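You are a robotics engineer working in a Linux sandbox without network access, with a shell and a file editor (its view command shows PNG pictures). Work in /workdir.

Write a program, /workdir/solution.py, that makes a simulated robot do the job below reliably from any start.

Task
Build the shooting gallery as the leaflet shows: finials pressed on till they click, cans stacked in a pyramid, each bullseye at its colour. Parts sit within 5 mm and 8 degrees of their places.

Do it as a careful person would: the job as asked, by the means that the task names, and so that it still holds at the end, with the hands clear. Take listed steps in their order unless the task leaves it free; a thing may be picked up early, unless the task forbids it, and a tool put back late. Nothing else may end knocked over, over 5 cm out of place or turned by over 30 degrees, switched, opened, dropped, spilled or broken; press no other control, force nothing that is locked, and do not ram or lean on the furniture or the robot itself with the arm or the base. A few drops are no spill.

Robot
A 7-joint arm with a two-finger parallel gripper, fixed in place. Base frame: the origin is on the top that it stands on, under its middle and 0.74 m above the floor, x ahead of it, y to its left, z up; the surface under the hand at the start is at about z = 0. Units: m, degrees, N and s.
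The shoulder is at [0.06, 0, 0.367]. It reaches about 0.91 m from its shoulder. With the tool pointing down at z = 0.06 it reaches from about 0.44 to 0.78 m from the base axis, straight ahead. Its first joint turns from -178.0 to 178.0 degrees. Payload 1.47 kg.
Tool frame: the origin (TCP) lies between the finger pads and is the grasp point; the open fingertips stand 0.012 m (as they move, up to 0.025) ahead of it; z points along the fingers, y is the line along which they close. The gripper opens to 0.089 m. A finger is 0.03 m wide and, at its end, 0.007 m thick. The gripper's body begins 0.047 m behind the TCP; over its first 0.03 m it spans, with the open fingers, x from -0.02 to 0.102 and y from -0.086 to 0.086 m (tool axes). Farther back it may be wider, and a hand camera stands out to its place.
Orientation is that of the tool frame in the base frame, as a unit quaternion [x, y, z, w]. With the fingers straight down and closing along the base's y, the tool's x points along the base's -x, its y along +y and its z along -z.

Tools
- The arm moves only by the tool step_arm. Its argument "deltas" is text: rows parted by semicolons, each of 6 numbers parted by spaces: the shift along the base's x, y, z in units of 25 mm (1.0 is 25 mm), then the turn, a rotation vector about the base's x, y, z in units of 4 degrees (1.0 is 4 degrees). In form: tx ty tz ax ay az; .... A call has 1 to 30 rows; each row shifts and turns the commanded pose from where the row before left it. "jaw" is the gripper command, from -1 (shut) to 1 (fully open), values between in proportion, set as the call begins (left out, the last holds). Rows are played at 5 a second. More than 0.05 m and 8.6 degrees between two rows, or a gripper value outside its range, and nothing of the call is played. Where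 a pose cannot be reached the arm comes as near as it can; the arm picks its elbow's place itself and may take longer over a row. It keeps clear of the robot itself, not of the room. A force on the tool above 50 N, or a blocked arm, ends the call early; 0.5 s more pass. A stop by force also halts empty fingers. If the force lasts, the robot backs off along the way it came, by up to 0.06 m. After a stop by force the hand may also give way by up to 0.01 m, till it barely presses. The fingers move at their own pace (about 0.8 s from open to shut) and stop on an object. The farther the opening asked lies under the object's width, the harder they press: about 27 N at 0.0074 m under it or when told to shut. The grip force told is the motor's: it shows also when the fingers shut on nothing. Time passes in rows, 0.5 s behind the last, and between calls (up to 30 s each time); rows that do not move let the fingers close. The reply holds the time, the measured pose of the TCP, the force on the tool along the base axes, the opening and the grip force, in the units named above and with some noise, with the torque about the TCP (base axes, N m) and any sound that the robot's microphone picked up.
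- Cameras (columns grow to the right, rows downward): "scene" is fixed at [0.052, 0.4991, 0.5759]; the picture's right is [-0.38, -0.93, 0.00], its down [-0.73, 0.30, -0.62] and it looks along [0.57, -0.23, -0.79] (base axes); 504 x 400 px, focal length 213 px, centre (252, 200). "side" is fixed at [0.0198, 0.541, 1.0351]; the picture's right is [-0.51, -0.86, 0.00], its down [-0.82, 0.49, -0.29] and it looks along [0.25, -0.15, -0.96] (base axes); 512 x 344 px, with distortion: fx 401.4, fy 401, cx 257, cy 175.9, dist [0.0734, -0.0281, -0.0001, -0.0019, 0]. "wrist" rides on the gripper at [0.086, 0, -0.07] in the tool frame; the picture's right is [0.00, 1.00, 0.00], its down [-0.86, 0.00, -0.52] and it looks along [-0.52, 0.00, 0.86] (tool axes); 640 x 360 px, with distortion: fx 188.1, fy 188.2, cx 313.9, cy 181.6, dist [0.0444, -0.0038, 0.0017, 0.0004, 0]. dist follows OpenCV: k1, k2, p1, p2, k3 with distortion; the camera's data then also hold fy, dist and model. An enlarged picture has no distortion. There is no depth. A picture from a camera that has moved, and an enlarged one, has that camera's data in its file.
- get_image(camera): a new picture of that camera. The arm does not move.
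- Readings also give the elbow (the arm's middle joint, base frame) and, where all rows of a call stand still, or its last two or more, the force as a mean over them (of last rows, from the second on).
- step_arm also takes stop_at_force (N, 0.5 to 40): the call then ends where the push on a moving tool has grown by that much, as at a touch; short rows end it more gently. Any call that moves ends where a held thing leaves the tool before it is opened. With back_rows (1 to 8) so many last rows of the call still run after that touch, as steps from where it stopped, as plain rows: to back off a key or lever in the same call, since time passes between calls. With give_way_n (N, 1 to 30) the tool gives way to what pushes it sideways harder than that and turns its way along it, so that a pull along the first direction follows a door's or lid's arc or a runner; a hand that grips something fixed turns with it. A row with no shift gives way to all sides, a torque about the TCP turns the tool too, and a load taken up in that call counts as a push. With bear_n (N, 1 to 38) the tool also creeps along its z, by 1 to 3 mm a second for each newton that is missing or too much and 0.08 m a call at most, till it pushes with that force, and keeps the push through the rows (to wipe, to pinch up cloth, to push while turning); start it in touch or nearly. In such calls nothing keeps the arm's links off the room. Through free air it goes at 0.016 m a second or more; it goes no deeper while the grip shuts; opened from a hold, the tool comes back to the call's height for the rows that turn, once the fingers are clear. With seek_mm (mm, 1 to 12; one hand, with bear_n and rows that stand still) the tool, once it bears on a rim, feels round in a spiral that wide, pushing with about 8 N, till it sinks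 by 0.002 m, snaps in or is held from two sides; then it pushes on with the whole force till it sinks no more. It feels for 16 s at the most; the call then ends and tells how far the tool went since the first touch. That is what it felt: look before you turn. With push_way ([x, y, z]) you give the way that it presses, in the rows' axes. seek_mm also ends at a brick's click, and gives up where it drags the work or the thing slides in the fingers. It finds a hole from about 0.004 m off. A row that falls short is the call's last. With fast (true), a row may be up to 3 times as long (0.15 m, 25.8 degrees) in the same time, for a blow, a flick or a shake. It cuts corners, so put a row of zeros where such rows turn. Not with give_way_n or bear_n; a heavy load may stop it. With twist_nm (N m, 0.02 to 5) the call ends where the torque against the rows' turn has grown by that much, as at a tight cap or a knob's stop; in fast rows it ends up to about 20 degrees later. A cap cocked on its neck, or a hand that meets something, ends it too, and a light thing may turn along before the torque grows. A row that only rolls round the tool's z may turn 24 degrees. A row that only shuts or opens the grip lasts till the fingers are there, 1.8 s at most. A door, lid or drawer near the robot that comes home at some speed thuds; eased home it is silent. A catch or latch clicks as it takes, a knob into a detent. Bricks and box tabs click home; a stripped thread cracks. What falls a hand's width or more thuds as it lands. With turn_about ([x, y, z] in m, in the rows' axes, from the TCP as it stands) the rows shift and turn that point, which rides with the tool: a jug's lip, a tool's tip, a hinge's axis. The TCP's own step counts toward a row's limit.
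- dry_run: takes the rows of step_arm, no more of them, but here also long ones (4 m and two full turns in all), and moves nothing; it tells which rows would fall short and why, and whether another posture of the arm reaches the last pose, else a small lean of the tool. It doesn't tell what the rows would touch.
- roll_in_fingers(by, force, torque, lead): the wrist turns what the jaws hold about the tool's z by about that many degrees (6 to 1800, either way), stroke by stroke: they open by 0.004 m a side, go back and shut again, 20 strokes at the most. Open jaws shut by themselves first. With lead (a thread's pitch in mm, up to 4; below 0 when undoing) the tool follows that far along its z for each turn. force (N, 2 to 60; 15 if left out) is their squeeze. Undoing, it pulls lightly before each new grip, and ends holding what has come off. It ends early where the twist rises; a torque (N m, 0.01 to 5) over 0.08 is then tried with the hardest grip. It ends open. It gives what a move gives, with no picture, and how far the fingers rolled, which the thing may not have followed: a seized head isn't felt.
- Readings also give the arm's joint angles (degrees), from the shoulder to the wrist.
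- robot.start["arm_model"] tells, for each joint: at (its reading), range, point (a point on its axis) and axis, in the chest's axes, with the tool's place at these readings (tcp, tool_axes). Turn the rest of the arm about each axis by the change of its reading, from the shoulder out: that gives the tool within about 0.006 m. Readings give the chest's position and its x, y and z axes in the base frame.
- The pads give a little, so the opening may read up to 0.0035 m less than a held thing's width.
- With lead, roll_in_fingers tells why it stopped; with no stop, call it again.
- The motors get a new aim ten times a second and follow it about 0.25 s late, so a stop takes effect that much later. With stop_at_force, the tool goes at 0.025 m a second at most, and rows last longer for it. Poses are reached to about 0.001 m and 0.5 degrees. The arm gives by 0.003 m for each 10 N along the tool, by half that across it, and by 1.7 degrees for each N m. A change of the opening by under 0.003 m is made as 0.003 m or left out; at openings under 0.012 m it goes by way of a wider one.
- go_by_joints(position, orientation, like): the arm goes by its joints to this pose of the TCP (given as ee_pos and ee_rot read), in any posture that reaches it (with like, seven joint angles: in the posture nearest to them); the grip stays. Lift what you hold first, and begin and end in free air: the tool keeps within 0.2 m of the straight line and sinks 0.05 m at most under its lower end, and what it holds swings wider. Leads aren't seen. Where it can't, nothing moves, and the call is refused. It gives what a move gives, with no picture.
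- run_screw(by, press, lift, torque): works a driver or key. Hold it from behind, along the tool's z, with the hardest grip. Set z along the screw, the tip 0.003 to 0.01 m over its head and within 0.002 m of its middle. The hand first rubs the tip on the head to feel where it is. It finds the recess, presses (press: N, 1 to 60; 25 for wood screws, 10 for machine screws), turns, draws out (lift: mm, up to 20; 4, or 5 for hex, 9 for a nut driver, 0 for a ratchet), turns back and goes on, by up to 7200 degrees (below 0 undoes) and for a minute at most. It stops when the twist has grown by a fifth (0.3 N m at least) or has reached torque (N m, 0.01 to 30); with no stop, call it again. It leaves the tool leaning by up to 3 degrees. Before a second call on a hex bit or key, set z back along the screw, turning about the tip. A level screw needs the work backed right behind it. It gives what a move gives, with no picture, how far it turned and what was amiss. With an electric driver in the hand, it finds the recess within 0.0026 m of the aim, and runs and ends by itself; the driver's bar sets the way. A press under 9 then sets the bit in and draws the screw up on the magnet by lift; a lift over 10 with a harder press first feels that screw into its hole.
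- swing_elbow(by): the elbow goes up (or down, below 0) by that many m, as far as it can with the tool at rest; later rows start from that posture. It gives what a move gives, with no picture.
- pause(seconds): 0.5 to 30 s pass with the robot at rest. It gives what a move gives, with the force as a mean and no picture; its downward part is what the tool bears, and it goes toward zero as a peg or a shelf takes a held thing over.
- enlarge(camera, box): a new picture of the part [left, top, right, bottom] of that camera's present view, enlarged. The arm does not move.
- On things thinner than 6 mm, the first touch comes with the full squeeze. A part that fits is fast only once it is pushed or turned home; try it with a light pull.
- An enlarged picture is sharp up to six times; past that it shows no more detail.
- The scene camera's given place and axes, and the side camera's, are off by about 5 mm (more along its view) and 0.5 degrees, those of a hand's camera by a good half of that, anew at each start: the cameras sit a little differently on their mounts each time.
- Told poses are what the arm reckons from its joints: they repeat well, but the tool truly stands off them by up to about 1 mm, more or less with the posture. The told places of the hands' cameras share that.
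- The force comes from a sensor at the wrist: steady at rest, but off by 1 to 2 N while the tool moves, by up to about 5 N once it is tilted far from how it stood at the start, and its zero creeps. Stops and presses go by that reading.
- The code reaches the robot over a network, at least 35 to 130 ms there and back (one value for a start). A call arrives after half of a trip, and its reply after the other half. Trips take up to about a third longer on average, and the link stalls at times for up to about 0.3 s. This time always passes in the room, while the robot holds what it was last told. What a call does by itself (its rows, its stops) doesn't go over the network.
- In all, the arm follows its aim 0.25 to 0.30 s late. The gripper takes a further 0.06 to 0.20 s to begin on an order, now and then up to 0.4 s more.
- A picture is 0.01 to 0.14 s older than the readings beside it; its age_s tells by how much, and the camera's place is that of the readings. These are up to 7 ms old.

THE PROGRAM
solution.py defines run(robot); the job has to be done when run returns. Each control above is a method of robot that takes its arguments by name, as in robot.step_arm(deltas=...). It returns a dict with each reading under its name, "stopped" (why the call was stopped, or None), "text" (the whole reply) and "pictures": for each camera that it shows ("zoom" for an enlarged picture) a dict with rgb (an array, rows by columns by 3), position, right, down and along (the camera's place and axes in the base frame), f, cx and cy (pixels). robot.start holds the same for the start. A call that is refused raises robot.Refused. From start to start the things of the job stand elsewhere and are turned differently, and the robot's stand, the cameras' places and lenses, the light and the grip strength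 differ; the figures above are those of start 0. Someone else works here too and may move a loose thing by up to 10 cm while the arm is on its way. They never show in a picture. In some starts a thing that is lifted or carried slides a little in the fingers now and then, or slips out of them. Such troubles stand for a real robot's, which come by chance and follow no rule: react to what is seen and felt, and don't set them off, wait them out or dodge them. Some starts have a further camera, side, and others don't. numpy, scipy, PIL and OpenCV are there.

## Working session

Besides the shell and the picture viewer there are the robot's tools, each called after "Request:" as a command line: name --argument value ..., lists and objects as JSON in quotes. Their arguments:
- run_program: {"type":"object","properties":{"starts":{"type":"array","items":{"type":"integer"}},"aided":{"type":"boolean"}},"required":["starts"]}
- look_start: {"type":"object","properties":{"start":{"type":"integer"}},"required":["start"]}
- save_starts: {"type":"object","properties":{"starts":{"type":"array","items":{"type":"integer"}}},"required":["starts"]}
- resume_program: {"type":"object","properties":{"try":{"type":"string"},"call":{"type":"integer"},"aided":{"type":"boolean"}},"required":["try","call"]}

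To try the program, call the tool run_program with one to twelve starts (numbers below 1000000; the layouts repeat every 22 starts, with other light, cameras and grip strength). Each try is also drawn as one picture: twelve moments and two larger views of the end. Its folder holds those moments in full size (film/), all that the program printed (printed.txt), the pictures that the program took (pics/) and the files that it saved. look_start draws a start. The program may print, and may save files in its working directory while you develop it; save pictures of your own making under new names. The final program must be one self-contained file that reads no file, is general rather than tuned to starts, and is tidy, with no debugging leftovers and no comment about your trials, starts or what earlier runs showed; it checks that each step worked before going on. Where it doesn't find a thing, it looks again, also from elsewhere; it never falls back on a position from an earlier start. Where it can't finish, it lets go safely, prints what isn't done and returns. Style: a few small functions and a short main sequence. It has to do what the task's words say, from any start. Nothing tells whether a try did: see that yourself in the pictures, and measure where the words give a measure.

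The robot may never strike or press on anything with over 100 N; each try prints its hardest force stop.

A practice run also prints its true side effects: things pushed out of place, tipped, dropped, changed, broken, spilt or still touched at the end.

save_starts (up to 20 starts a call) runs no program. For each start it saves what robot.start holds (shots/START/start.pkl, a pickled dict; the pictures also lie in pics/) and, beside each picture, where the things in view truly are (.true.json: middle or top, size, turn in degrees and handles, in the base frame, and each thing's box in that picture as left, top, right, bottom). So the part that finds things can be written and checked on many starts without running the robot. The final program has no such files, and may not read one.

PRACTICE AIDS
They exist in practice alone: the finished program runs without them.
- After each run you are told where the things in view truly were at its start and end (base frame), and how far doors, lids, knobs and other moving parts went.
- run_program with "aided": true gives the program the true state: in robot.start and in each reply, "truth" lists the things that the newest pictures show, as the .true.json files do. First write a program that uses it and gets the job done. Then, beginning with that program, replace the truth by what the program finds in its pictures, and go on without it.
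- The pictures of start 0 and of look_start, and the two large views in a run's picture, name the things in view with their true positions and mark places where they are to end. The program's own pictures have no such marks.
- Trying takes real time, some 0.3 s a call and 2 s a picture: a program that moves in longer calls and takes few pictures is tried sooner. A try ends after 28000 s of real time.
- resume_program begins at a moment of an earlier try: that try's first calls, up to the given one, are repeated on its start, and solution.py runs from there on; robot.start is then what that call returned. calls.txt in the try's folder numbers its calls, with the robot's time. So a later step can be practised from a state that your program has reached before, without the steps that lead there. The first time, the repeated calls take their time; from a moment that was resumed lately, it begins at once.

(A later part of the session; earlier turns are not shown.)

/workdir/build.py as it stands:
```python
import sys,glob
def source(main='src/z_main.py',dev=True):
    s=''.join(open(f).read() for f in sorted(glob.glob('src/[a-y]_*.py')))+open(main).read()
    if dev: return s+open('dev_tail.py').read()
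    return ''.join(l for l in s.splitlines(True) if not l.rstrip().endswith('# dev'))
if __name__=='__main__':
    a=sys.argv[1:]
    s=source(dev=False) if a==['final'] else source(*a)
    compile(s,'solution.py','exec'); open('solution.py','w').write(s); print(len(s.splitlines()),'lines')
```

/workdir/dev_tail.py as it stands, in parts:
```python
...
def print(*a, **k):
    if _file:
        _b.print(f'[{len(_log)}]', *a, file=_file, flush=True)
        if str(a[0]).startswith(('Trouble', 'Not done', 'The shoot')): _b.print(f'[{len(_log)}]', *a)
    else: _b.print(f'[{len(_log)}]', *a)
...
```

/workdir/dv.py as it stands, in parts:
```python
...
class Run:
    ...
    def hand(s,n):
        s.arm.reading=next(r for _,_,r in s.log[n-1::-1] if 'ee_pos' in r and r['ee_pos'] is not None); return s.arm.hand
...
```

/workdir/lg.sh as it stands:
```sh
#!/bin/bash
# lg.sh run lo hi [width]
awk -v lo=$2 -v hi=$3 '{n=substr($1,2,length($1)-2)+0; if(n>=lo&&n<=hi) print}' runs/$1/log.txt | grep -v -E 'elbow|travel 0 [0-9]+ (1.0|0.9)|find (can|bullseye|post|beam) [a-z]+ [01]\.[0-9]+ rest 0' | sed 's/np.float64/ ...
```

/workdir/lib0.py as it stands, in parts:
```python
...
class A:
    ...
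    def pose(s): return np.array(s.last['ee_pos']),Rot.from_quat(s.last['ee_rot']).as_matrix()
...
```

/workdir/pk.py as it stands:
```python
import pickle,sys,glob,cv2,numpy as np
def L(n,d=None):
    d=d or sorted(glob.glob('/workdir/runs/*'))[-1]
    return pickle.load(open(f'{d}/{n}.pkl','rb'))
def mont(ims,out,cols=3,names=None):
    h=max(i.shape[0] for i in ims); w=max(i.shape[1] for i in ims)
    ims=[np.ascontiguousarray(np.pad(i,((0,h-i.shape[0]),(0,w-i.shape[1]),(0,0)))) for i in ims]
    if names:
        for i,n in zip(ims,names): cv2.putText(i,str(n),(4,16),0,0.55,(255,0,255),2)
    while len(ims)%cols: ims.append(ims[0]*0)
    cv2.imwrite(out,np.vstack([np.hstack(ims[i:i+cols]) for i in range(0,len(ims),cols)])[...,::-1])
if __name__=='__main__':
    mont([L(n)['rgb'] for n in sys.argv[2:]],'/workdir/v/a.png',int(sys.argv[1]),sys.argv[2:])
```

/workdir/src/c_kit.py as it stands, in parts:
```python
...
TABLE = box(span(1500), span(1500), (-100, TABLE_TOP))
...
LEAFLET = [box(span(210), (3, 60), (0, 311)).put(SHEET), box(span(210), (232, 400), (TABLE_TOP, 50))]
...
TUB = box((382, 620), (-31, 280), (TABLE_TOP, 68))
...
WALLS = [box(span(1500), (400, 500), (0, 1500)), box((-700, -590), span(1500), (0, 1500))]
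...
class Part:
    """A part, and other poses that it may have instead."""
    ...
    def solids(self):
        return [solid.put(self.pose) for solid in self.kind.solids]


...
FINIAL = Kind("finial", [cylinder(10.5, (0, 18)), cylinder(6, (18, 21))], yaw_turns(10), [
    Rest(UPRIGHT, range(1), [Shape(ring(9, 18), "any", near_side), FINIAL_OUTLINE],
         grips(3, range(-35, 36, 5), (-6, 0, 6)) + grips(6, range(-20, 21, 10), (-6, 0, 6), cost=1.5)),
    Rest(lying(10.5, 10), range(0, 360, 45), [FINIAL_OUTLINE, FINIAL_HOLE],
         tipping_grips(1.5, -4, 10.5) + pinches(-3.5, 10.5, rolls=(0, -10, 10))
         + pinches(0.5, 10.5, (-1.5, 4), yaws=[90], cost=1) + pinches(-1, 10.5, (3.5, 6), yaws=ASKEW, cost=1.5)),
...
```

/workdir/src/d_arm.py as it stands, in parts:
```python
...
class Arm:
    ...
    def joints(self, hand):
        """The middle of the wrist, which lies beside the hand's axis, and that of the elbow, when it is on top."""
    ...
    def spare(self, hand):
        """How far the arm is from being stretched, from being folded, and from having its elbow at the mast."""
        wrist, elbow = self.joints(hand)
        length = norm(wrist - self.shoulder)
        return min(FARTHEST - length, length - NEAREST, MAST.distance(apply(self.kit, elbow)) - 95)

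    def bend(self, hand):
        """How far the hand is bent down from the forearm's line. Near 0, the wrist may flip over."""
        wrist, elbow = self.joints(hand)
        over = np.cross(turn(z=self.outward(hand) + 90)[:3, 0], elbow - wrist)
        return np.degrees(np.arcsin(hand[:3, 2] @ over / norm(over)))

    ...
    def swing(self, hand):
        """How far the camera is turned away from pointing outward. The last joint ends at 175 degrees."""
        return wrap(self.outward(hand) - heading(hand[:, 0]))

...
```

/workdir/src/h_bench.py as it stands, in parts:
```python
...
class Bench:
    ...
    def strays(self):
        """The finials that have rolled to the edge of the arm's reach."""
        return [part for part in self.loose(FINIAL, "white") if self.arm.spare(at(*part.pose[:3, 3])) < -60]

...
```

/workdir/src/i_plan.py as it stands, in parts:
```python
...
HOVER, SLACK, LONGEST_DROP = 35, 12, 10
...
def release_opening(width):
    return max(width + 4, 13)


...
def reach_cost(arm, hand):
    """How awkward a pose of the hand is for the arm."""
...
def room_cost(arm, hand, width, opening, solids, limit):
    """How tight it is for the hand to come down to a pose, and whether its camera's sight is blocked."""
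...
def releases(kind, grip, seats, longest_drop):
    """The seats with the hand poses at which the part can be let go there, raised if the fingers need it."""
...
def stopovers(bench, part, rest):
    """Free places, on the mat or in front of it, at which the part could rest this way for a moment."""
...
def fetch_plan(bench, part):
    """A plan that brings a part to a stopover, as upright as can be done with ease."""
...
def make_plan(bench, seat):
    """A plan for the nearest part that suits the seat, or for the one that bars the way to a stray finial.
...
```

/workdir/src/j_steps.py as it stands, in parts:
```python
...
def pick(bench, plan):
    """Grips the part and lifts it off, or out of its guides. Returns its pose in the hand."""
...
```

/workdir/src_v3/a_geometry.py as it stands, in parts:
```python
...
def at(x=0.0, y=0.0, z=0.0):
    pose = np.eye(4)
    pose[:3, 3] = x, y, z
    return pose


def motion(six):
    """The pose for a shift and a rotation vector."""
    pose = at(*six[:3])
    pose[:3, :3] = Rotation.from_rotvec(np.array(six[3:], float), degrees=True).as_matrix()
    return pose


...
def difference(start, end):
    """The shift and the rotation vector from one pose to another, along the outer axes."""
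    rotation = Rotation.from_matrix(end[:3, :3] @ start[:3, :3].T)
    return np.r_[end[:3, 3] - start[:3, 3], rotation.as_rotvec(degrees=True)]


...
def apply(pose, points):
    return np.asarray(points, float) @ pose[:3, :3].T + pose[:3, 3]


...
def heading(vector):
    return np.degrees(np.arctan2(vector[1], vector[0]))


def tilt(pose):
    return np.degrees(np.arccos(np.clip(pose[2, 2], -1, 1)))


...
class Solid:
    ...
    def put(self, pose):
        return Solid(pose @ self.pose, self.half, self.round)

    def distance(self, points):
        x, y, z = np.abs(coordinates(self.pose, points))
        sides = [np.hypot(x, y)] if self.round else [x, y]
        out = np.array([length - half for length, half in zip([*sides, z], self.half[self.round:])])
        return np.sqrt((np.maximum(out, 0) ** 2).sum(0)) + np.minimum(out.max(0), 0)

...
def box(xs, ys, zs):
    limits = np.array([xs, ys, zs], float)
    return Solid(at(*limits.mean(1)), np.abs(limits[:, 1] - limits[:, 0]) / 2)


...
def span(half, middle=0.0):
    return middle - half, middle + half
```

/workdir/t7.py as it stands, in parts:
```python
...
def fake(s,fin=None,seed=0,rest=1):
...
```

```bash
cd /workdir && cat dv.py t19.py t14.py t7.py
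```

```text
import build,pickle,glob,time,sys,json
exec(build.source("x/empty.py",dev=True).split("# ---------------------------------------------------------------- dev wrapper")[0])
from pk import mont
np.set_printoptions(precision=2,suppress=True,linewidth=170)
def survey_of(d):
    V,k,m=pickle.load(open(d if d.endswith('.pkl') else d+'/survey.pkl','rb'))
    return [View(p,c,h,[s.put(h) for s in (*finger_solids(89),box((-20,27),span(89),(70,165)))]) for p,c,h in V],k,m
def draw(v,shapes,pose,im=None):
    im=v.picture['rgb'].copy() if im is None else im
    for m in gather([v],shapes,pose,0.8):
        s,ok=nearest_edges(m)
        for u,a,o in zip(m.pixels,s,ok): cv2.circle(im,tuple(np.rint(u).astype(int).tolist()),1,(0,255,0) if o and abs(a)<2.5*np.hypot(.12*m.scale,.5) else (255,0,255),-1)
    return im
SV=sorted(glob.glob('runs/00[78]*'))
import os
def load(d):
    start,log=pickle.load(open(d+'/calls.pkl','rb'))
    files=[f for f in sorted(glob.glob(d+'/pics/*.png')) if not os.path.basename(f).startswith('000_')]
    return start,log,files
class Refused(Exception): pass
class Replay:
    Refused=Refused
    def __init__(s,d): s.start,s.log,s.files=load(d); s.i=0; s.k=0
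    def __getattr__(s,name):
        def call(**k):
            n,kw,r=s.log[s.i]; s.i+=1
            assert n==name,(s.i,n,name)
            if r.get('pictures'):
                r=dict(r,pictures={c:dict(p) for c,p in r['pictures'].items()})
                for c,p in r['pictures'].items(): p['rgb']=np.ascontiguousarray(cv2.imread(s.files[s.k])[...,::-1]); s.k+=1
            return r
        return call
class Run:
    def __init__(s,d):
        s.d=d; s.start,s.log,s.files=load(d); _,k,m=pickle.load(open(d+'/survey.pkl','rb'))
        s.arm=Arm(type('R',(),{'start':s.start})); s.arm.kit,s.arm.mount=k,m
        s.pic={}; i=0
        for n,(name,kw,r) in enumerate(s.log,1):
            for c in (r.get('pictures') or {}): s.pic[n]=s.files[i]; i+=1
    def hand(s,n):
        s.arm.reading=next(r for _,_,r in s.log[n-1::-1] if 'ee_pos' in r and r['ee_pos'] is not None); return s.arm.hand
    def view(s,n):
        s.hand(n); p=dict(list(s.log[n-1][2]['pictures'].values())[0]); p['rgb']=np.ascontiguousarray(cv2.imread(s.pic[n])[...,::-1])
        return s.arm.wrist_view(p)
from t7 import *
for s,fin,other,sh in ((11,(-294,239,-80),(258,99),(-24,-3)),(4,(-348,239,-75),(255,169),(0,0))):
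    b=fake(s,[fin],rest=1); b.parts.append(Part(FINIAL,'white',at(*other))); b.leaflet=[o.put(at(*sh)) for o in LEAFLET]; sim(b,b.seats[:8])
from dv import *
r=Run(sys.argv[1]); lo,hi=int(sys.argv[2]),int(sys.argv[3]); last=None
for n in range(lo,min(hi,len(r.log))+1):
    name,k,o=r.log[n-1]
    if 'joint angles' in o and o['joint angles'] is not None:
        q=np.array(o['joint angles']); h=r.hand(n)
        if last is None or abs(q-last).max()>float(sys.argv[4] if len(sys.argv)>4 else 15):
            print(n,name[:5],q.round(),'elbow',apply(inv(r.arm.kit),1000*np.array(o['elbow'])).round(),'hand',h[:3,3].round(),round(heading(h[:,0])),round(tilt(h))); last=q
from dv import *
import dv
from geo import startinfo
dv.white_balance=lambda v:None; dv.dot_colours=lambda v,g:("yellow","red","blue","green")
import builtins
LOG=[]
dv.print=lambda *a:LOG.append(a)
print=builtins.print
class FA(Arm):
    hand=None; opening=88
def fake(s,fin=None,seed=0,rest=1):
    d,R,o=startinfo(s); arm=FA(type('R',(),{'start':d})); arm.kit=at(o[0]*1000,o[1]*1000,11); arm.kit[:3,:3]=R; arm.hand=arm.within_reach(FRONT,25)
    b=Bench(arm,None); T=[t for f in glob.glob(f'shots/{s}/pics/*scene*.true.json') for t in json.load(open(f))['things']]
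    for t in T:
        n=t['name'].split(); kind={'post':POST,'slat':SLAT,'beam':BEAM,'bullseye':BULLSEYE,'can':CAN}[n[-1]]
        P=inv(arm.kit)@at(t['centre'][0]*1000,t['centre'][1]*1000,11)@turn(z=t['yaw']); b.parts.append(Part(kind,'wood' if kind is POST else 'red' if kind is BEAM else 'orange' if kind is CAN else n[0],P)); b.holders+=[o.put(P) for o in kind.holder]
    r=np.random.default_rng(s+100*seed)
    b.parts+=[Part(FINIAL,'white',at(*p[:2],float(ground(np.array([*p[:2],0.]))))@turn(z=p[2] if len(p)>2 else r.uniform(0,360))@FINIAL.rests[rest].pose) for p in fin or [(-345,240),(227,189)]]
    return b
def go(b,end,opening,load=None):
    b.arm.opening=min(opening,b.arm.opening) if not load else opening
    try: b.route(end,load); out='' if LOG[-1][1]==0 and LOG[-1][3]>0.9 else ' route(%s,%s,%s,%s)'%LOG[-1][1:5]
    except Trouble: out=' NOROUTE(%s)'%LOG[-1][4]
    b.arm.hand=end; b.arm.opening=opening; return out
def show(b,pl,seat,t,rt):
    part=pl.part; so=b.solids(part)[4:]; w=pl.width; h=pl.seat.pose@pl.grip
    g=lambda h,o:round(clearance(apply(h,hand_cloud(round(o))[0]),so,hand_cloud(round(o))[1]),1)
    if QUIET and not rt and pl.cost<7: return
    print(seat.kind.name,seat.colour,'r',part.kind.rests.index(part.kind.rest(part.pose)),'c%.1f'%pl.cost,'| pick',pl.pick[:3,3].round(),'yaw',round(heading(pl.pick[:,0])),'tilt',round(tilt(pl.pick)),'st',round(b.arm.spare(pl.pick)),'gap',g(pl.pick,w+SLACK),'| place',('seat' if pl.seat is seat else pl.seat.pose[:3,3].round()),'yaw',round(heading(h[:,0])),'tilt',round(tilt(h)),'gap',g(h,release_opening(w)),'%.1fs'%(time.time()-t),rt)
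QUIET=False
def sim(b,seats=None):
    for seat in seats or b.seats:
      for part in b.strays():
        with suppress(NoRoom):
            t=time.time(); pl=fetch_plan(b,part); rt=go(b,above(pl.pick,pl.part),pl.width+SLACK); b.arm.hand=at(z=18)@pl.pick
            rt+=go(b,at(z=30)@pl.seat.pose@pl.grip,pl.width,(pl.part,inv(pl.grip))); print('FETCH',end=' '); show(b,pl,b.seats[6],t,rt+' ')
            pl.part.pose=pl.seat.pose; b.arm.hand=above(pl.seat.pose@pl.grip,pl.part); b.arm.opening=release_opening(pl.width)
      for _ in range(5):
        t=time.time()
        try: pl=make_plan(b,seat)
        except Trouble as e: print(seat.kind.name,seat.colour,'TROUBLE',e,[p.pose[:3,3].round() for p in b.loose(seat.kind,seat.colour)],'%.1fs'%(time.time()-t)); break
        rt=go(b,above(pl.pick,pl.part),pl.width+SLACK); b.arm.hand=at(z=18)@pl.pick
        rt+=go(b,at(z=pl.seat.depth+30)@pl.seat.pose@pl.grip,pl.width,(pl.part,inv(pl.grip)))
        show(b,pl,seat,t,rt); pl.part.pose=pl.seat.pose; b.arm.hand=above(pl.seat.pose@pl.grip,pl.part); b.arm.opening=release_opening(pl.width)
        if pl.seat is seat:
            seat.part=pl.part; rt=go(b,b.arm.within_reach(FRONT,25),88); rt and print('  front',rt); break
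def prebuild(b,n):
    for seat in b.seats[:n]:
        seat.part=b.loose(seat.kind,seat.colour)[0]; seat.part.pose=seat.pose
if __name__=='__main__':
  QUIET='-q' in sys.argv
  for s in map(int,[a for a in sys.argv[1:] if a!='-q']):
    b=fake(s); print('start',s,b.arm.shoulder); sim(b)
```

```bash
cd /workdir && python3 t14.py runs/022_start33 95 121 4; echo; python3 t14.py runs/022_start55 92 114 4; ./lg.sh 022_start33 85 100 250; python3 - <<'E'
from dv import *
r=Run('runs/022_start33')
for n in (117,118,119):
    print(r.log[n-1][2]['text'][:900]); print()
print(r.arm.shoulder, difference(np.eye(4),r.arm.kit))
print(r.start['arm_model'])
E
```

```text
95 step_ [ 87.  64. -45.  65. -22.  22.  77.] elbow [ 118. -174.  452.] hand [-296.  248.  250.] 109 60
96 go_by [ 81.  60. -34.  64. -40.  25.  85.] elbow [ 128. -154.  466.] hand [-296.  248.  250.] 109 60
97 go_by [ 75.  58. -23.  63. -53.  29.  90.] elbow [ 137. -137.  473.] hand [-296.  248.  250.] 109 60
98 go_by [ 66.  56.  -7.  61. -68.  36.  95.] elbow [ 149. -114.  478.] hand [-296.  248.  251.] 109 60
99 step_ [ 67.  85. -13.  40. -72.  32. 108.] elbow [ 127. -101.  330.] hand [-297.  249.   42.] 109 60
103 step_ [ 65.  95. -12.  28. -69.  34. 104.] elbow [138. -98. 280.] hand [-297.  248.    9.] 109 60
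107 step_ [ 66.  89. -13.  36. -71.  32. 107.] elbow [131. -98. 310.] hand [-297.  249.   26.] 109 60
108 step_ [ 50.  74.  29.  36. -29.  75.   9.] elbow [153. -58. 391.] hand [-222.  143.   93.] 148 0
109 go_by [ 56.  72.  10.  36. -10.  72.   3.] elbow [146. -70. 398.] hand [-221.  143.   94.] 149 0
110 step_ [ 14.  84.  60.  85. -11.   2. -70.] elbow [278.  46. 361.] hand [-289.  130.   93.] -172 60
112 step_ [ 16.  91.  60.  81. -13.   2. -74.] elbow [273.  42. 328.] hand [-289.  129.   48.] -172 60
114 step_ [ 11. 103.  69.  79. -17.   2. -83.] elbow [292.  38. 272.] hand [-286.  130.   30.] -173 67
121 step_ [ 49.  49.  17.  69. -14.  65.  -7.] elbow [195. -72. 512.] hand [-178.  115.  161.] 164 0

92 go_by [ 74.  58. -23.  62. -52.  29.  90.] elbow [ 138. -135.  470.] hand [-297.  249.  251.] 109 60
93 go_by [ 66.  56.  -7.  60. -68.  35.  94.] elbow [ 149. -112.  474.] hand [-297.  249.  251.] 109 60
94 step_ [ 67.  85. -13.  40. -72.  32. 108.] elbow [ 128. -100.  329.] hand [-296.  249.   42.] 109 60
98 step_ [ 65.  96. -11.  27. -68.  34. 103.] elbow [141. -98. 276.] hand [-296.  248.    7.] 109 60
101 step_ [ 66.  88. -13.  37. -71.  32. 108.] elbow [131. -99. 312.] hand [-295.  249.   26.] 109 60
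102 step_ [ 50.  74.  29.  36. -29.  74.   8.] elbow [155. -58. 393.] hand [-220.  143.   94.] 149 0
103 go_by [ 55.  71.  10.  38. -11.  71.   4.] elbow [149. -69. 402.] hand [-220.  143.   94.] 149 0
104 step_ [ 15.  83.  60.  85. -11.   3. -70.] elbow [277.  45. 362.] hand [-290.  129.   93.] -172 60
106 step_ [ 16.  90.  60.  80. -12.   3. -74.] elbow [272.  41. 328.] hand [-289.  129.   48.] -172 60
108 step_ [ 12. 102.  68.  80. -16.   2. -82.] elbow [291.  39. 276.] hand [-286.  130.   32.] -174 67
[90] sight post [ 0.13 0.21 -0.31 -0.66 0.34 0.51] 0.8 [] 0
[90] RESULT post wood [ 0.18 -0.2 -0.3 -0.66 0.34 0.51]
[90] plan finial white rest 1 cost 11.6 grip [ -7.8 -1.2 0.5 45.9 -12. -171.5] pick [-297. 249. 7.] yaw 109 tilt 60 roll 0 1 [-290. 130. 10.5]
[100] sight finial [-0.05 0.39 0.25 -0. -0. 0.08] 1.0 [0.43] 1
t: 224.3
ee_pos: [0.4186, 0.6581, 0.0512]
ee_rot: [0.551, 0.625, 0.363, -0.416]
wrist_force: [-0.7, 0.0, 1.0]
torque: [-0.16, -0.04, -0.11]
opening: 0.0208
finger_force: 27.9
joint angles: [11.3, 102.8, 68.8, 79.7, -17.4, 1.9, -82.8]
elbow: [0.327, 0.103, 0.2841]
joints allow a turn about the tool's z of: [320.0, -120.0]
chest position: [0.0001, 0.0001, 0.3669]
chest axes: [[1.0, 0.0, 0.0], [0.0, 1.0, 0.0], [0.0, 0.0, 1.0]]

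t: 226.4
ee_pos: [0.4293, 0.6585, 0.0454]
ee_rot: [0.551, 0.627, 0.369, -0.409]
wrist_force: [-0.3, -0.3, 0.6]
torque: [-0.08, -0.02, -0.06]
opening: 0.0204
finger_force: 27.7
joint angles: [12.0, 103.7, 69.2, 77.1, -17.8, 2.8, -83.8]
elbow: [0.3239, 0.1063, 0.2789]
joints allow a turn about the tool's z of: [320.0, -120.0]
the forearm leant on something, up to 55 N
chest position: [0.0001, 0.0001, 0.3669]
chest axes: [[1.0, 0.0, 0.0], [0.0, 1.0, 0.0], [0.0, 0.0, 1.0]]
hardest press of base, trunk or arm so far: 53 N
stops so far: 1
stopped in row 8: the arm was blocked (forearm on something outside); the commanded pose is now the measured one

t: 227.8
ee_pos: [0.4273, 0.6588, 0.0448]
ee_rot: [0.549, 0.626, 0.37, -0.411]
wrist_force: [-0.6, -0.1, 0.8]
mean force: [-0.56, -0.09, 0.95]
torque: [-0.11, -0.03, -0.09]
opening: 0.0272
finger_force: 0.0
joint angles: [11.8, 104.5, 69.8, 77.2, -18.1, 2.8, -84.4]
elbow: [0.323, 0.1051, 0.2761]
joints allow a turn about the tool's z of: [320.0, -120.0]
the forearm leant on something, up to 16 N
chest position: [0.0001, 0.0001, 0.3669]
chest axes: [[1.0, 0.0, 0.0], [0.0, 1.0, 0.0], [0.0, 0.0, 1.0]]
hardest press of base, trunk or arm so far: 53 N
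stops so far: 1

[ 394.61 -228.04  356.33] [287.68 394.82  10.67  -0.     0.   -89.95]
{'at': [94.15, -5.44, 7.06, 121.2, 0.73, 64.24, -79.12], 'range': [[-175.0, 175.0], [-116.0, 118.0], [-175.0, 175.0], [-3.0, 181.0], [-175.0, 175.0], [-95.0, 178.0], [-175.0, 175.0]], 'point': [[0.06, 0.0, 0.0], [0.06, 0.0, 0.0], [0.062, -0.0277, 0.2917], [0.0518, 0.0236, 0.2967], [-0.0136, 0.3593, 0.2173], [-0.0136, 0.3593, 0.2173], [-0.0279, 0.4339, 0.1202]], 'axis': [[0.0, 0.0, 1.0], [-0.9974, -0.0724, 0.0], [0.0069, -0.0945, 0.9955], [-0.981, -0.1939, -0.0116], [-0.1696, 0.8841, -0.4353], [-0.9821, -0.1885, -0.0001], [0.0003, -0.0009, -1.0]], 'slides': [False, False, False, False, False, False, False], 'tcp': [-0.0279, 0.4338, -0.0295], 'tool_axes': [[-1.0, 0.0004, -0.0003], [0.0004, 1.0, -0.0009], [0.0003, -0.0009, -1.0]]}
```

```bash
cd /workdir && ls runs/022_start33 | head -20; ls runs/022_start33/film | head -20; ls runs/022_start33/pics | head -80
```

```text
calls.pkl
calls.txt
film
film.png
log.txt
o0062.jpg
o0075.jpg
o0076.jpg
o0090.jpg
o0100.jpg
o0113.jpg
o0128.jpg
o0138.jpg
o0139.jpg
o0151.jpg
o0156.jpg
o0157.jpg
o0168.jpg
o0169.jpg
o0178.jpg
00_0s.png
01_34s.png
02_99s.png
03_146s.png
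04_217s.png
05_304s.png
06_479s.png
07_660s.png
08_868s.png
09_1032s.png
10_1213s.png
11_1410s.png
000_scene.json
000_scene.png
000_side.json
000_side.png
000_wrist.json
000_wrist.png
003_scene.json
003_scene.png
005_wrist.json
005_wrist.png
010_zoom.json
010_zoom.png
011_zoom.json
011_zoom.png
015_zoom.json
015_zoom.png
016_zoom.json
016_zoom.png
020_zoom.json
020_zoom.png
021_zoom.json
021_zoom.png
025_zoom.json
025_zoom.png
026_wrist.json
026_wrist.png
030_zoom.json
030_zoom.png
031_wrist.json
031_wrist.png
034_zoom.json
034_zoom.png
035_wrist.json
035_wrist.png
039_zoom.json
039_zoom.png
040_wrist.json
040_wrist.png
044_zoom.json
044_zoom.png
045_wrist.json
045_wrist.png
050_zoom.json
050_zoom.png
051_wrist.json
051_wrist.png
056_zoom.json
056_zoom.png
057_wrist.json
057_wrist.png
063_zoom.json
063_zoom.png
064_wrist.json
064_wrist.png
075_zoom.json
075_zoom.png
091_zoom.json
091_zoom.png
092_zoom.json
092_zoom.png
109_zoom.json
109_zoom.png
121_zoom.json
121_zoom.png
136_zoom.json
136_zoom.png
153_zoom.json
153_zoom.png
164_zoom.json
164_zoom.png
165_zoom.json
165_zoom.png
179_zoom.json
179_zoom.png
185_zoom.json
185_zoom.png
186_zoom.json
186_zoom.png
197_zoom.json
197_zoom.png
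```

```bash
cd /workdir && cat > t21.py <<'E'
from dv import *
def chain_of(r,q):
    m=r.start['arm_model']; C=at(0,0,367); T=np.eye(4); out=[]
    for a0,a,p,ax in zip(m['at'],q,m['point'],m['axis']):
        p=1000*np.array(p); ax=np.array(ax)
        W=inv(r.arm.kit)@C@T
        out.append((apply(W,p),W[:3,:3]@ax))
        T=T@at(*p)@motion([0,0,0,*(ax*(a-a0))])@at(*-p)
    return out
if __name__=='__main__':
  for d,ns in (('022_start33',(112,114,117,118,119)),('022_start55',(106,108,111,112)),('014_start9',(237,238,239))):
    r=Run('runs/'+d)
    for n in ns:
        o=r.log[n-1][2]
        if 'joint angles' not in o: continue
        q=o['joint angles']; c=chain_of(r,q); h=r.hand(n)
        w,ax=c[4]; side=c[5][1]
        loc=lambda p:np.array([(p-w)@-ax,(p-w)@side,(p-w)@np.cross(ax,side)]).round()
        print(d,n,np.round(q),'elbow',c[3][0].round(),'wrist',w.round(),'axis',ax.round(2),'j6',side.round(2),'peg',loc(np.array([124,54,152.])),loc(np.array([-124,54,152.])),loc(np.array([210,135,149.])),'model',*(x.round() for x in r.arm.joints(h)),round(r.arm.bend(h)))
E
python3 t21.py; grep -n -E "^\[(9[0-9]|10[0-9]|11[0-2])\] elbow" runs/022_start33/log.txt | cut -c1-200; grep -E "find (post|slat|beam|finial)" runs/022_start33/log.txt | cut -c1-150
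```

```text
022_start33 112 [ 16.  91.  60.  81. -13.   2. -74.] elbow [273.  42. 327.] wrist [-35.  90. 165.] axis [-0.87 -0.08 -0.49] j6 [-0.44 -0.35  0.83] peg [129. -67. -75.] [-87.  41. -16.] [ 209. -135.  -21.] model [-41.  87. 177.] [160. -58. 426.] -3
022_start33 114 [ 11. 103.  69.  79. -17.   2. -83.] elbow [292.  38. 272.] wrist [-25.  88. 128.] axis [-0.92 -0.08 -0.39] j6 [-0.37 -0.17  0.91] peg [143. -27. -50.] [-85.  65. -16.] [228. -75.  17.] model [-31.  87. 145.] [158. -53. 405.] -11
022_start33 117 [ 11. 103.  69.  80. -17.   2. -83.] elbow [292.  39. 273.] wrist [-25.  86. 128.] axis [-0.92 -0.09 -0.39] j6 [-0.37 -0.17  0.91] peg [143. -28. -50.] [-85.  63. -14.] [228. -76.  17.] model [-31.  85. 145.] [158. -54. 406.] -11
022_start33 118 [ 12. 104.  69.  77. -18.   3. -84.] elbow [289.  36. 269.] wrist [-26.  93. 124.] axis [-0.92 -0.06 -0.39] j6 [-0.38 -0.17  0.91] peg [147. -24. -52.] [-81.  69. -23.] [229. -72.  17.] model [-33.  93. 141.] [158. -51. 397.] -10
022_start33 119 [ 12. 104.  70.  77. -18.   3. -84.] elbow [289.  35. 265.] wrist [-26.  91. 122.] axis [-0.92 -0.06 -0.38] j6 [-0.37 -0.15  0.92] peg [148. -22. -50.] [-81.  70. -22.] [231. -69.  20.] model [-33.  91. 139.] [158. -51. 397.] -10
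022_start55 106 [ 16.  90.  60.  80. -12.   3. -74.] elbow [272.  41. 328.] wrist [-36.  92. 166.] axis [-0.87 -0.07 -0.49] j6 [-0.44 -0.34  0.83] peg [129. -69. -76.] [-87.  40. -19.] [ 208. -137.  -21.] model [-42.  88. 177.] [160. -58. 424.] -2
022_start55 108 [ 12. 102.  68.  80. -16.   2. -82.] elbow [290.  39. 276.] wrist [-26.  86. 131.] axis [-0.91 -0.09 -0.39] j6 [-0.38 -0.17  0.91] peg [143. -31. -51.] [-84.  62. -14.] [227. -81.  16.] model [-32.  85. 147.] [159. -55. 406.] -10
022_start55 111 [ 12. 101.  68.  80. -16.   1. -82.] elbow [290.  39. 280.] wrist [-26.  85. 132.] axis [-0.91 -0.09 -0.4 ] j6 [-0.38 -0.19  0.91] peg [141. -33. -51.] [-84.  61. -12.] [226. -84.  14.] model [-32.  83. 148.] [158. -56. 408.] -10
022_start55 112 [ 12. 104.  69.  77. -17.   3. -84.] elbow [288.  34. 266.] wrist [-27.  89. 120.] axis [-0.92 -0.06 -0.39] j6 [-0.38 -0.15  0.91] peg [149. -23. -49.] [-79.  71. -20.] [231. -70.  21.] model [-34.  88. 136.] [158. -53. 394.] -10
014_start9 238 [ 175. -107.  -93.  130. -116.  139.  -17.] elbow [-81. -26. 270.] wrist [-402.  114.  300.] axis [-0.97  0.19  0.15] j6 [-0.22 -0.96 -0.2 ] peg [543. -28. -77.] [ 303.   26. -102.] [ 612. -124.  -89.] model [-428.   69.  277.] [-351.  -78.  586.] 38
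014_start9 239 [ 175. -102.  -90.  130. -110.  139.  -15.] elbow [-78. -21. 293.] wrist [-400.  115.  330.] axis [-0.97  0.18  0.14] j6 [-0.2  -0.96 -0.17] peg [ 546.  -15. -104.] [ 305.   35. -131.] [ 616. -109. -114.] model [-429.   67.  304.] [-342.  -97.  602.] 41
62:[94] elbow [ 55.  28.   0.  87.   9.  66. -19.] [ 60.  27.  -2.  87.   1.  66. -14.] 182.7
63:[96] elbow [ 62.  64. -20.  65. -22.  22.  77.] [ 81.  60. -34.  64. -40.  25.  85.] 189.7
64:[97] elbow [ 56.  60.  -9.  64. -40.  25.  85.] [ 75.  58. -23.  63. -53.  29.  90.] 190.9
65:[98] elbow [ 52.  58.   0.  63. -53.  29.  90.] [ 66.  56.  -7.  61. -68.  36.  95.] 192.1
70:[109] elbow [ 75.  74.   4.  36. -29.  75.   9.] [ 56.  72.  10.  36. -10.  72.   3.] 211.5
71:[111] elbow [ 39.  84.  35.  85. -11.   2. -70.] [ 14.  84.  60.  85. -11.   2. -70.] 217.5
[54] find beam red 0.88 rest 0 [335.  24.   0.  -0.   0.  90.]  rivals 0
[54] find slat blue 0.92 rest 0 [ -1. 162.  -0.   0.   0.  -0.]  rivals 0
[54] find slat green 0.89 rest 0 [ -0. 122.   0.   0.  -0.  -0.]  rivals 0
[54] find slat teal 0.84 rest 0 [-335.   26.    1.    0.   -0.   90.]  rivals 0
[54] find post wood 0.81 rest 0 [-210.  135.    0.   -0.    0.    0.] 0:0.81 0:0.60 0:0.44 rivals 1
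[54] find post wood 0.79 rest 0 [ 210.  135.    0.   -0.   -0. -180.] 0:0.79 0:0.68 0:0.45 rivals 1
[54] find finial white 1.00 rest 1 [-294.  239.  -11.    0.   -0.  -79.] 1:1.00 1:0.70 1:0.69 rivals 1
[54] find finial white 0.93 rest 0 [258. 100.   0.  -0.   0.   0.] 1:0.69 1:0.67 1:0.58 rivals 2
```

```bash
cd /workdir && cat > t22.py <<'E'
from t21 import *
G=[box(span(140),span(14,54),(0,161))]
for d in sorted(glob.glob('runs/01[5-9]*')+glob.glob('runs/02*')):
    try: r=Run(d)
    except Exception as e: continue
    worst={}
    for n,(name,k,o) in enumerate(r.log,1):
        if o.get('joint angles') is None or n<22: continue
        q=o['joint angles']; c=chain_of(r,q); w,ax=c[4]
        pts=np.r_[np.linspace(w,w-340*ax,12),np.linspace(w-340*ax,c[3][0],3)]
        for nm,so in (('gal',G),('leaf',LEAFLET),('tub',[TUB]),('tab',[TABLE]),('wall',WALLS)):
            g=min(s.distance(pts).min() for s in so)
            if g<worst.get(nm,(1e9,))[0]: worst[nm]=(round(g),n,round(q[2]),round(q[5]))
        if tilt(r.hand(n))>22 and r.hand(n)[2,3]<60 and abs(q[2])>abs(worst.get('j3',(0,))[0]): worst['j3']=(round(q[2]),n,round(q[5]))
    print(d[5:],{k:v for k,v in worst.items() if (k=='j3' and abs(v[0])>25) or (k!='j3' and v[0]<115)})
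E
python3 t22.py
```

```text
015_start13 {'gal': (64, 264, 8, 23)}
015_start2 {}
015_start4 {'gal': (109, 118, 5, 13)}
015_start5 {'gal': (82, 301, 11, 30)}
017_start13 {'gal': (70, 65, -3, 22), 'j3': (-48, 263, 24)}
017_start3 {'gal': (109, 120, 3, 19)}
017_start6 {'gal': (110, 125, 3, 19)}
017_start8 {'gal': (73, 244, -12, 38), 'tub': (111, 330, 136, -64), 'j3': (156, 351, 57)}
018_start1 {'gal': (93, 244, -3, 31)}
018_start10 {'gal': (112, 129, 4, 16)}
018_start13 {'gal': (68, 64, -2, 22), 'j3': (-50, 297, 31)}
018_start14 {'gal': (92, 232, -6, 25)}
018_start15 {'gal': (110, 122, 4, 14)}
018_start16 {'gal': (113, 182, -2, 12)}
018_start19 {}
018_start4 {'gal': (57, 88, -6, 10)}
019_start0 {'gal': (106, 119, 4, 17)}
019_start10 {'gal': (111, 124, 4, 17)}
019_start15 {'gal': (110, 121, 5, 14)}
019_start2 {'gal': (114, 130, 2, 16)}
019_start5 {'gal': (114, 238, -1, 13)}
019_start9 {'gal': (114, 130, 1, 14)}
020_start22 {'gal': (107, 234, 0, 49)}
020_start23 {'gal': (95, 291, -6, 32)}
020_start24 {'gal': (90, 292, 0, 19)}
020_start25 {'gal': (107, 233, -2, 45)}
020_start26 {'gal': (29, 90, -4, 10), 'j3': (-53, 268, 44)}
020_start27 {'gal': (78, 363, 21, 19)}
020_start28 {'gal': (110, 119, 0, 20)}
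020_start29 {'gal': (83, 259, -6, 28)}
021_start30 {'gal': (73, 346, -11, 38), 'tub': (108, 562, 141, -64), 'j3': (142, 564, -64)}
021_start31 {}
021_start32 {'gal': (112, 120, 2, 17)}
021_start33 {'gal': (109, 115, -4, 19)}
021_start34 {'gal': (114, 217, 0, 13)}
021_start35 {'gal': (70, 66, -6, 22), 'j3': (-49, 426, 24)}
021_start37 {'gal': (110, 123, 2, 14)}
022_start20 {'gal': (110, 121, 1, 15)}
022_start21 {'gal': (79, 226, -2, 27)}
022_start33 {'gal': (11, 106, -12, 34), 'j3': (70, 119, 3)}
022_start36 {'gal': (105, 241, -6, 34)}
022_start39 {'gal': (93, 240, -3, 32)}
022_start40 {}
022_start48 {'gal': (30, 90, -4, 10), 'j3': (-49, 278, 29)}
022_start55 {'gal': (12, 100, -12, 34), 'j3': (69, 113, 3)}
```

```bash
cd /workdir && python3 t14.py runs/022_start48 255 285 4;  ./lg.sh 022_start48 255 285 250 | grep plan; echo; python3 t14.py runs/021_start35 410 430 4;  ./lg.sh 021_start35 405 430 250 | grep plan; grep -E "^\[(41|42)[0-9]\] elbow" runs/021_start35/log.txt; grep -E "^\[(26|27)[0-9]\] elbow" runs/022_start48/log.txt
```

```text
255 step_ [-39.  14.   0. 128.  -0.  38. -38.] elbow [ 238. -159.  627.] hand [-36.  56. 134.] 180 0
257 step_ [-39.  10.   0. 127.  -0.  43. -38.] elbow [ 254. -173.  635.] hand [-35.  56. 169.] 180 0
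258 step_ [-20. -22.  12. 149. -26.  52. -82.] elbow [ 388. -268.  647.] hand [   0. -103.  250.] -90 25
259 go_by [ -9. -21.   2. 148. -30.  54. -79.] elbow [ 391. -247.  648.] hand [  -0. -103.  250.] -90 25
264 step_ [ -2.   7.  -9. 116.   1.  57. -70.] elbow [ 250. -226.  641.] hand [-149. -150.  249.] -121 0
265 step_ [ 12.  50. -12.  54. -18. 105. -44.] elbow [  80. -279.  503.] hand [-215. -172.  251.] -135 40
266 go_by [  7.  50.  -3.  54. -24. 107. -41.] elbow [  79. -267.  504.] hand [-215. -171.  251.] -135 40
267 step_ [  6.  67.  -2.  58. -22.  87. -32.] elbow [  46. -265.  421.] hand [-217. -172.   35.] -135 40
271 step_ [  6.  72.  -3.  56. -22.  85. -32.] elbow [  42. -264.  399.] hand [-216. -169.    1.] -135 40
277 step_ [-4. 47. -2. 93.  2. 40. 18.] elbow [  85. -216.  516.] hand [-268. -173.   32.] 155 0
278 step_ [ 48.  71. -49.  95.  -9.  29. 103.] elbow [ 112. -424.  420.] hand [-299. -175.   33.] 110 50
279 go_by [ 44.  67. -45.  95. -19.  30. 109.] elbow [ 105. -409.  434.] hand [-299. -175.   33.] 110 50
280 go_by [ 37.  62. -36.  93. -35.  34. 119.] elbow [  94. -381.  455.] hand [-300. -175.   33.] 110 50
281 go_by [ 29.  58. -27.  92. -48.  39. 126.] elbow [  85. -351.  471.] hand [-300. -175.   33.] 110 50
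282 go_by [ 19.  56. -14.  91. -60.  45. 131.] elbow [  76. -315.  480.] hand [-300. -174.   33.] 110 50
283 go_by [ 14.  55.  -6.  90. -67.  49. 133.] elbow [  72. -294.  482.] hand [-300. -175.   33.] 110 50
[262] plan finial white rest 1 cost 3.8 grip [ 0.3 -0.9 4.9 47.6 -33.3 102. ] pick [-216. -171. 0.] yaw -135 tilt 40 roll 0 26 [-300. -175. -11.]

410 step_ [  7.   6.   2. 125. -25.  55. 114.] elbow [ 204. -299.  642.] hand [-170. -281.  210.] 90 20
415 step_ [-10.  13.   1. 114.  -0.  53. -18.] elbow [ 170. -268.  630.] hand [-220. -208.  213.] -171 0
416 step_ [  6.  34.  -1.  91. -42.  79. -51.] elbow [  80. -307.  571.] hand [-253. -161.  211.] -108 45
417 step_ [  5.  52.  -2.  89. -44.  65. -40.] elbow [  21. -310.  493.] hand [-252. -162.   37.] -108 45
421 step_ [  4.  58.  -2.  86. -45.  64. -38.] elbow [   9. -308.  467.] hand [-252. -161.    1.] -108 45
425 step_ [-14.  40.   2. 107.  -2.  33.  -0.] elbow [  64. -234.  548.] hand [-256. -169.   31.] 169 0
426 step_ [ 49.  61. -49. 113.  -8.  24. 105.] elbow [  76. -469.  468.] hand [-259. -177.   32.] 100 45
427 go_by [ 41.  54. -41. 112. -28.  27. 118.] elbow [  64. -432.  495.] hand [-260. -177.   32.] 100 45
428 go_by [ 32.  50. -32. 110. -42.  32. 128.] elbow [  56. -398.  512.] hand [-260. -177.   32.] 100 45
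429 go_by [ 21.  46. -20. 109. -54.  38. 134.] elbow [  50. -359.  524.] hand [-260. -177.   32.] 100 45
430 go_by [ 10.  44.  -8. 108. -64.  45. 138.] elbow [  46. -324.  530.] hand [-260. -177.   33.] 100 45
[413] plan finial white rest 1 cost 3.4 grip [ 0.3 -1.9 4. 39. -32.8 94.2] pick [-253. -162. 2.] yaw -108 tilt 45 roll 0 100 [-260. -175. -11.]
[427] elbow [ 24.  61. -24. 113.  -8.  24. 105.] [ 41.  54. -41. 112. -28.  27. 118.] 871.7
[428] elbow [ 16.  54. -16. 112. -28.  27. 118.] [ 32.  50. -32. 110. -42.  32. 128.] 872.8
[429] elbow [  7.  50.  -7. 110. -42.  32. 128.] [ 21.  46. -20. 109. -54.  38. 134.] 873.9
[266] elbow [ -0.  50.   0.  54. -18. 105. -44.] [  7.  50.  -3.  54. -24. 107. -41.] 498.7
[279] elbow [ 23.  71. -24.  95.  -9.  29. 103.] [ 44.  67. -45.  95. -19.  30. 109.] 523.2
```

```bash
cd /workdir && cat > t23.py <<'E'
from t7 import *
for s,fin,other,sh,nb in ((11,(-294,239,-80),(258,99),(-24,-3),1),(4,(-348,239,-75),(255,169),(0,0),1)):
    b=fake(s,[fin],rest=1); b.parts.append(Part(FINIAL,'white',at(*other))); b.leaflet=[o.put(at(*sh)) for o in LEAFLET]
    for seat in b.seats[:nb]:
        pl=make_plan(b,seat); pl.part.pose=seat.pose; seat.part=pl.part
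    part=b.strays()[0]; pl=fetch_plan(b,part); w=pl.width; so=b.solids(part)[4:]
    def inline(h):
        wr,el=b.arm.joints(h); return np.degrees(np.arccos(h[:3,2]@(el-wr)/norm(el-wr)))
    print(s,'cost',pl.cost,'pick',pl.pick[:3,3],'reach',reach_cost(b.arm,pl.pick),'room',room_cost(b.arm,pl.pick,w,w+SLACK,so,99),'bend',b.arm.bend(pl.pick),inline(pl.pick),'tilt',tilt(pl.pick),heading(pl.pick[:,0]))
    out=[]
    for seat,drop,h in releases(FINIAL,pl.grip,stopovers(b,part,FINIAL.rests[1]),10):
        h=at(z=drop)@h; a=reach_cost(b.arm,h)
        if a<99:
            c=room_cost(b.arm,h,w,release_opening(w),so,99)
            if c<99: out.append((round(a+c,2),round(a,2),seat.pose[:2,3].round(),round(heading(h[:,0])),round(b.arm.swing(h)),'tilt',round(tilt(h)),'bend',round(b.arm.bend(h)),round(inline(h)),round(b.arm.spare(h))))
    for o in sorted(out,key=lambda o:o[0])[:14]: print('   ',*o)
E
python3 t23.py
```

```text
11 cost 10.589342884636993 pick [-296.64  246.08    1.81] reach 2.2332313610263728 room 2.79777673525617 bend 21.827249355277797 37.43961473996055 tilt 50.00000000000003 112.0
    1.0 0.98 [-167. -182.] -123 -83 tilt 50 bend 13 51 144
    1.09 1.09 [-290.  130.] -168 -52 tilt 50 bend 10 36 59
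    1.19 1.17 [ -87. -182.] -123 -88 tilt 50 bend 10 51 150
    1.23 1.21 [ -80. -185.] -78 -128 tilt 50 bend 51 81 119
    1.38 1.36 [  -0. -185.] -78 -132 tilt 50 bend 51 75 164
    1.78 1.78 [-153. -168.] 57 133 tilt 50 bend 54 101 20
    1.83 1.83 [-240. -165.] 102 92 tilt 50 bend 28 64 15
    2.07 1.25 [  -7. -182.] -123 -95 tilt 50 bend 10 51 162
    2.38 2.38 [-250. -175.] -168 -24 tilt 50 bend -25 30 83
    2.39 2.39 [-170. -175.] -168 -27 tilt 50 bend -34 40 75
    2.4 2.4 [ -90. -175.] -168 -31 tilt 50 bend -40 49 68
    2.46 2.46 [-247. -168.] 147 40 tilt 50 bend -16 32 56
    2.51 2.51 [-167. -168.] 147 41 tilt 50 bend -24 39 51
    2.53 2.53 [ -87. -168.] 147 44 tilt 50 bend -31 47 51
4 cost 5.775074336100515 pick [-353.95  243.95    0.55] reach 1.0878078229614485 room 2.978452648309435e-05 bend 22.388035780507487 22.38811698235624 tilt 39.99999999999999 145.0
    0.49 0.49 [-213. -168.] 85 105 tilt 40 bend 40 63 126
    0.5 0.5 [-293. -168.] 85 104 tilt 40 bend 46 73 49
    0.51 0.51 [-133. -168.] 85 107 tilt 40 bend 34 56 202
    0.51 0.51 [-290.  130.] -140 -84 tilt 40 bend 40 65 27
    0.55 0.55 [ -53. -168.] 85 109 tilt 40 bend 29 51 216
    0.59 0.58 [-147. -182.] -95 -111 tilt 40 bend 38 60 188
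    0.67 0.67 [ -67. -182.] -95 -116 tilt 40 bend 35 55 237
    1.0 0.96 [-310. -175.] -140 -59 tilt 40 bend 9 33 155
    1.03 1.03 [-300. -165.] 130 57 tilt 40 bend 8 32 158
    1.19 1.19 [-287.  137.] 175 -33 tilt 40 bend 5 19 112
    1.46 1.44 [-230. -175.] -140 -62 tilt 40 bend 2 33 227
    1.61 1.61 [-220. -165.] 130 58 tilt 40 bend -1 32 233
    1.8 1.8 [-130. -175.] 40 144 tilt 40 bend 67 85 96
    1.81 1.81 [-150. -175.] -140 -66 tilt 40 bend -4 35 196
```

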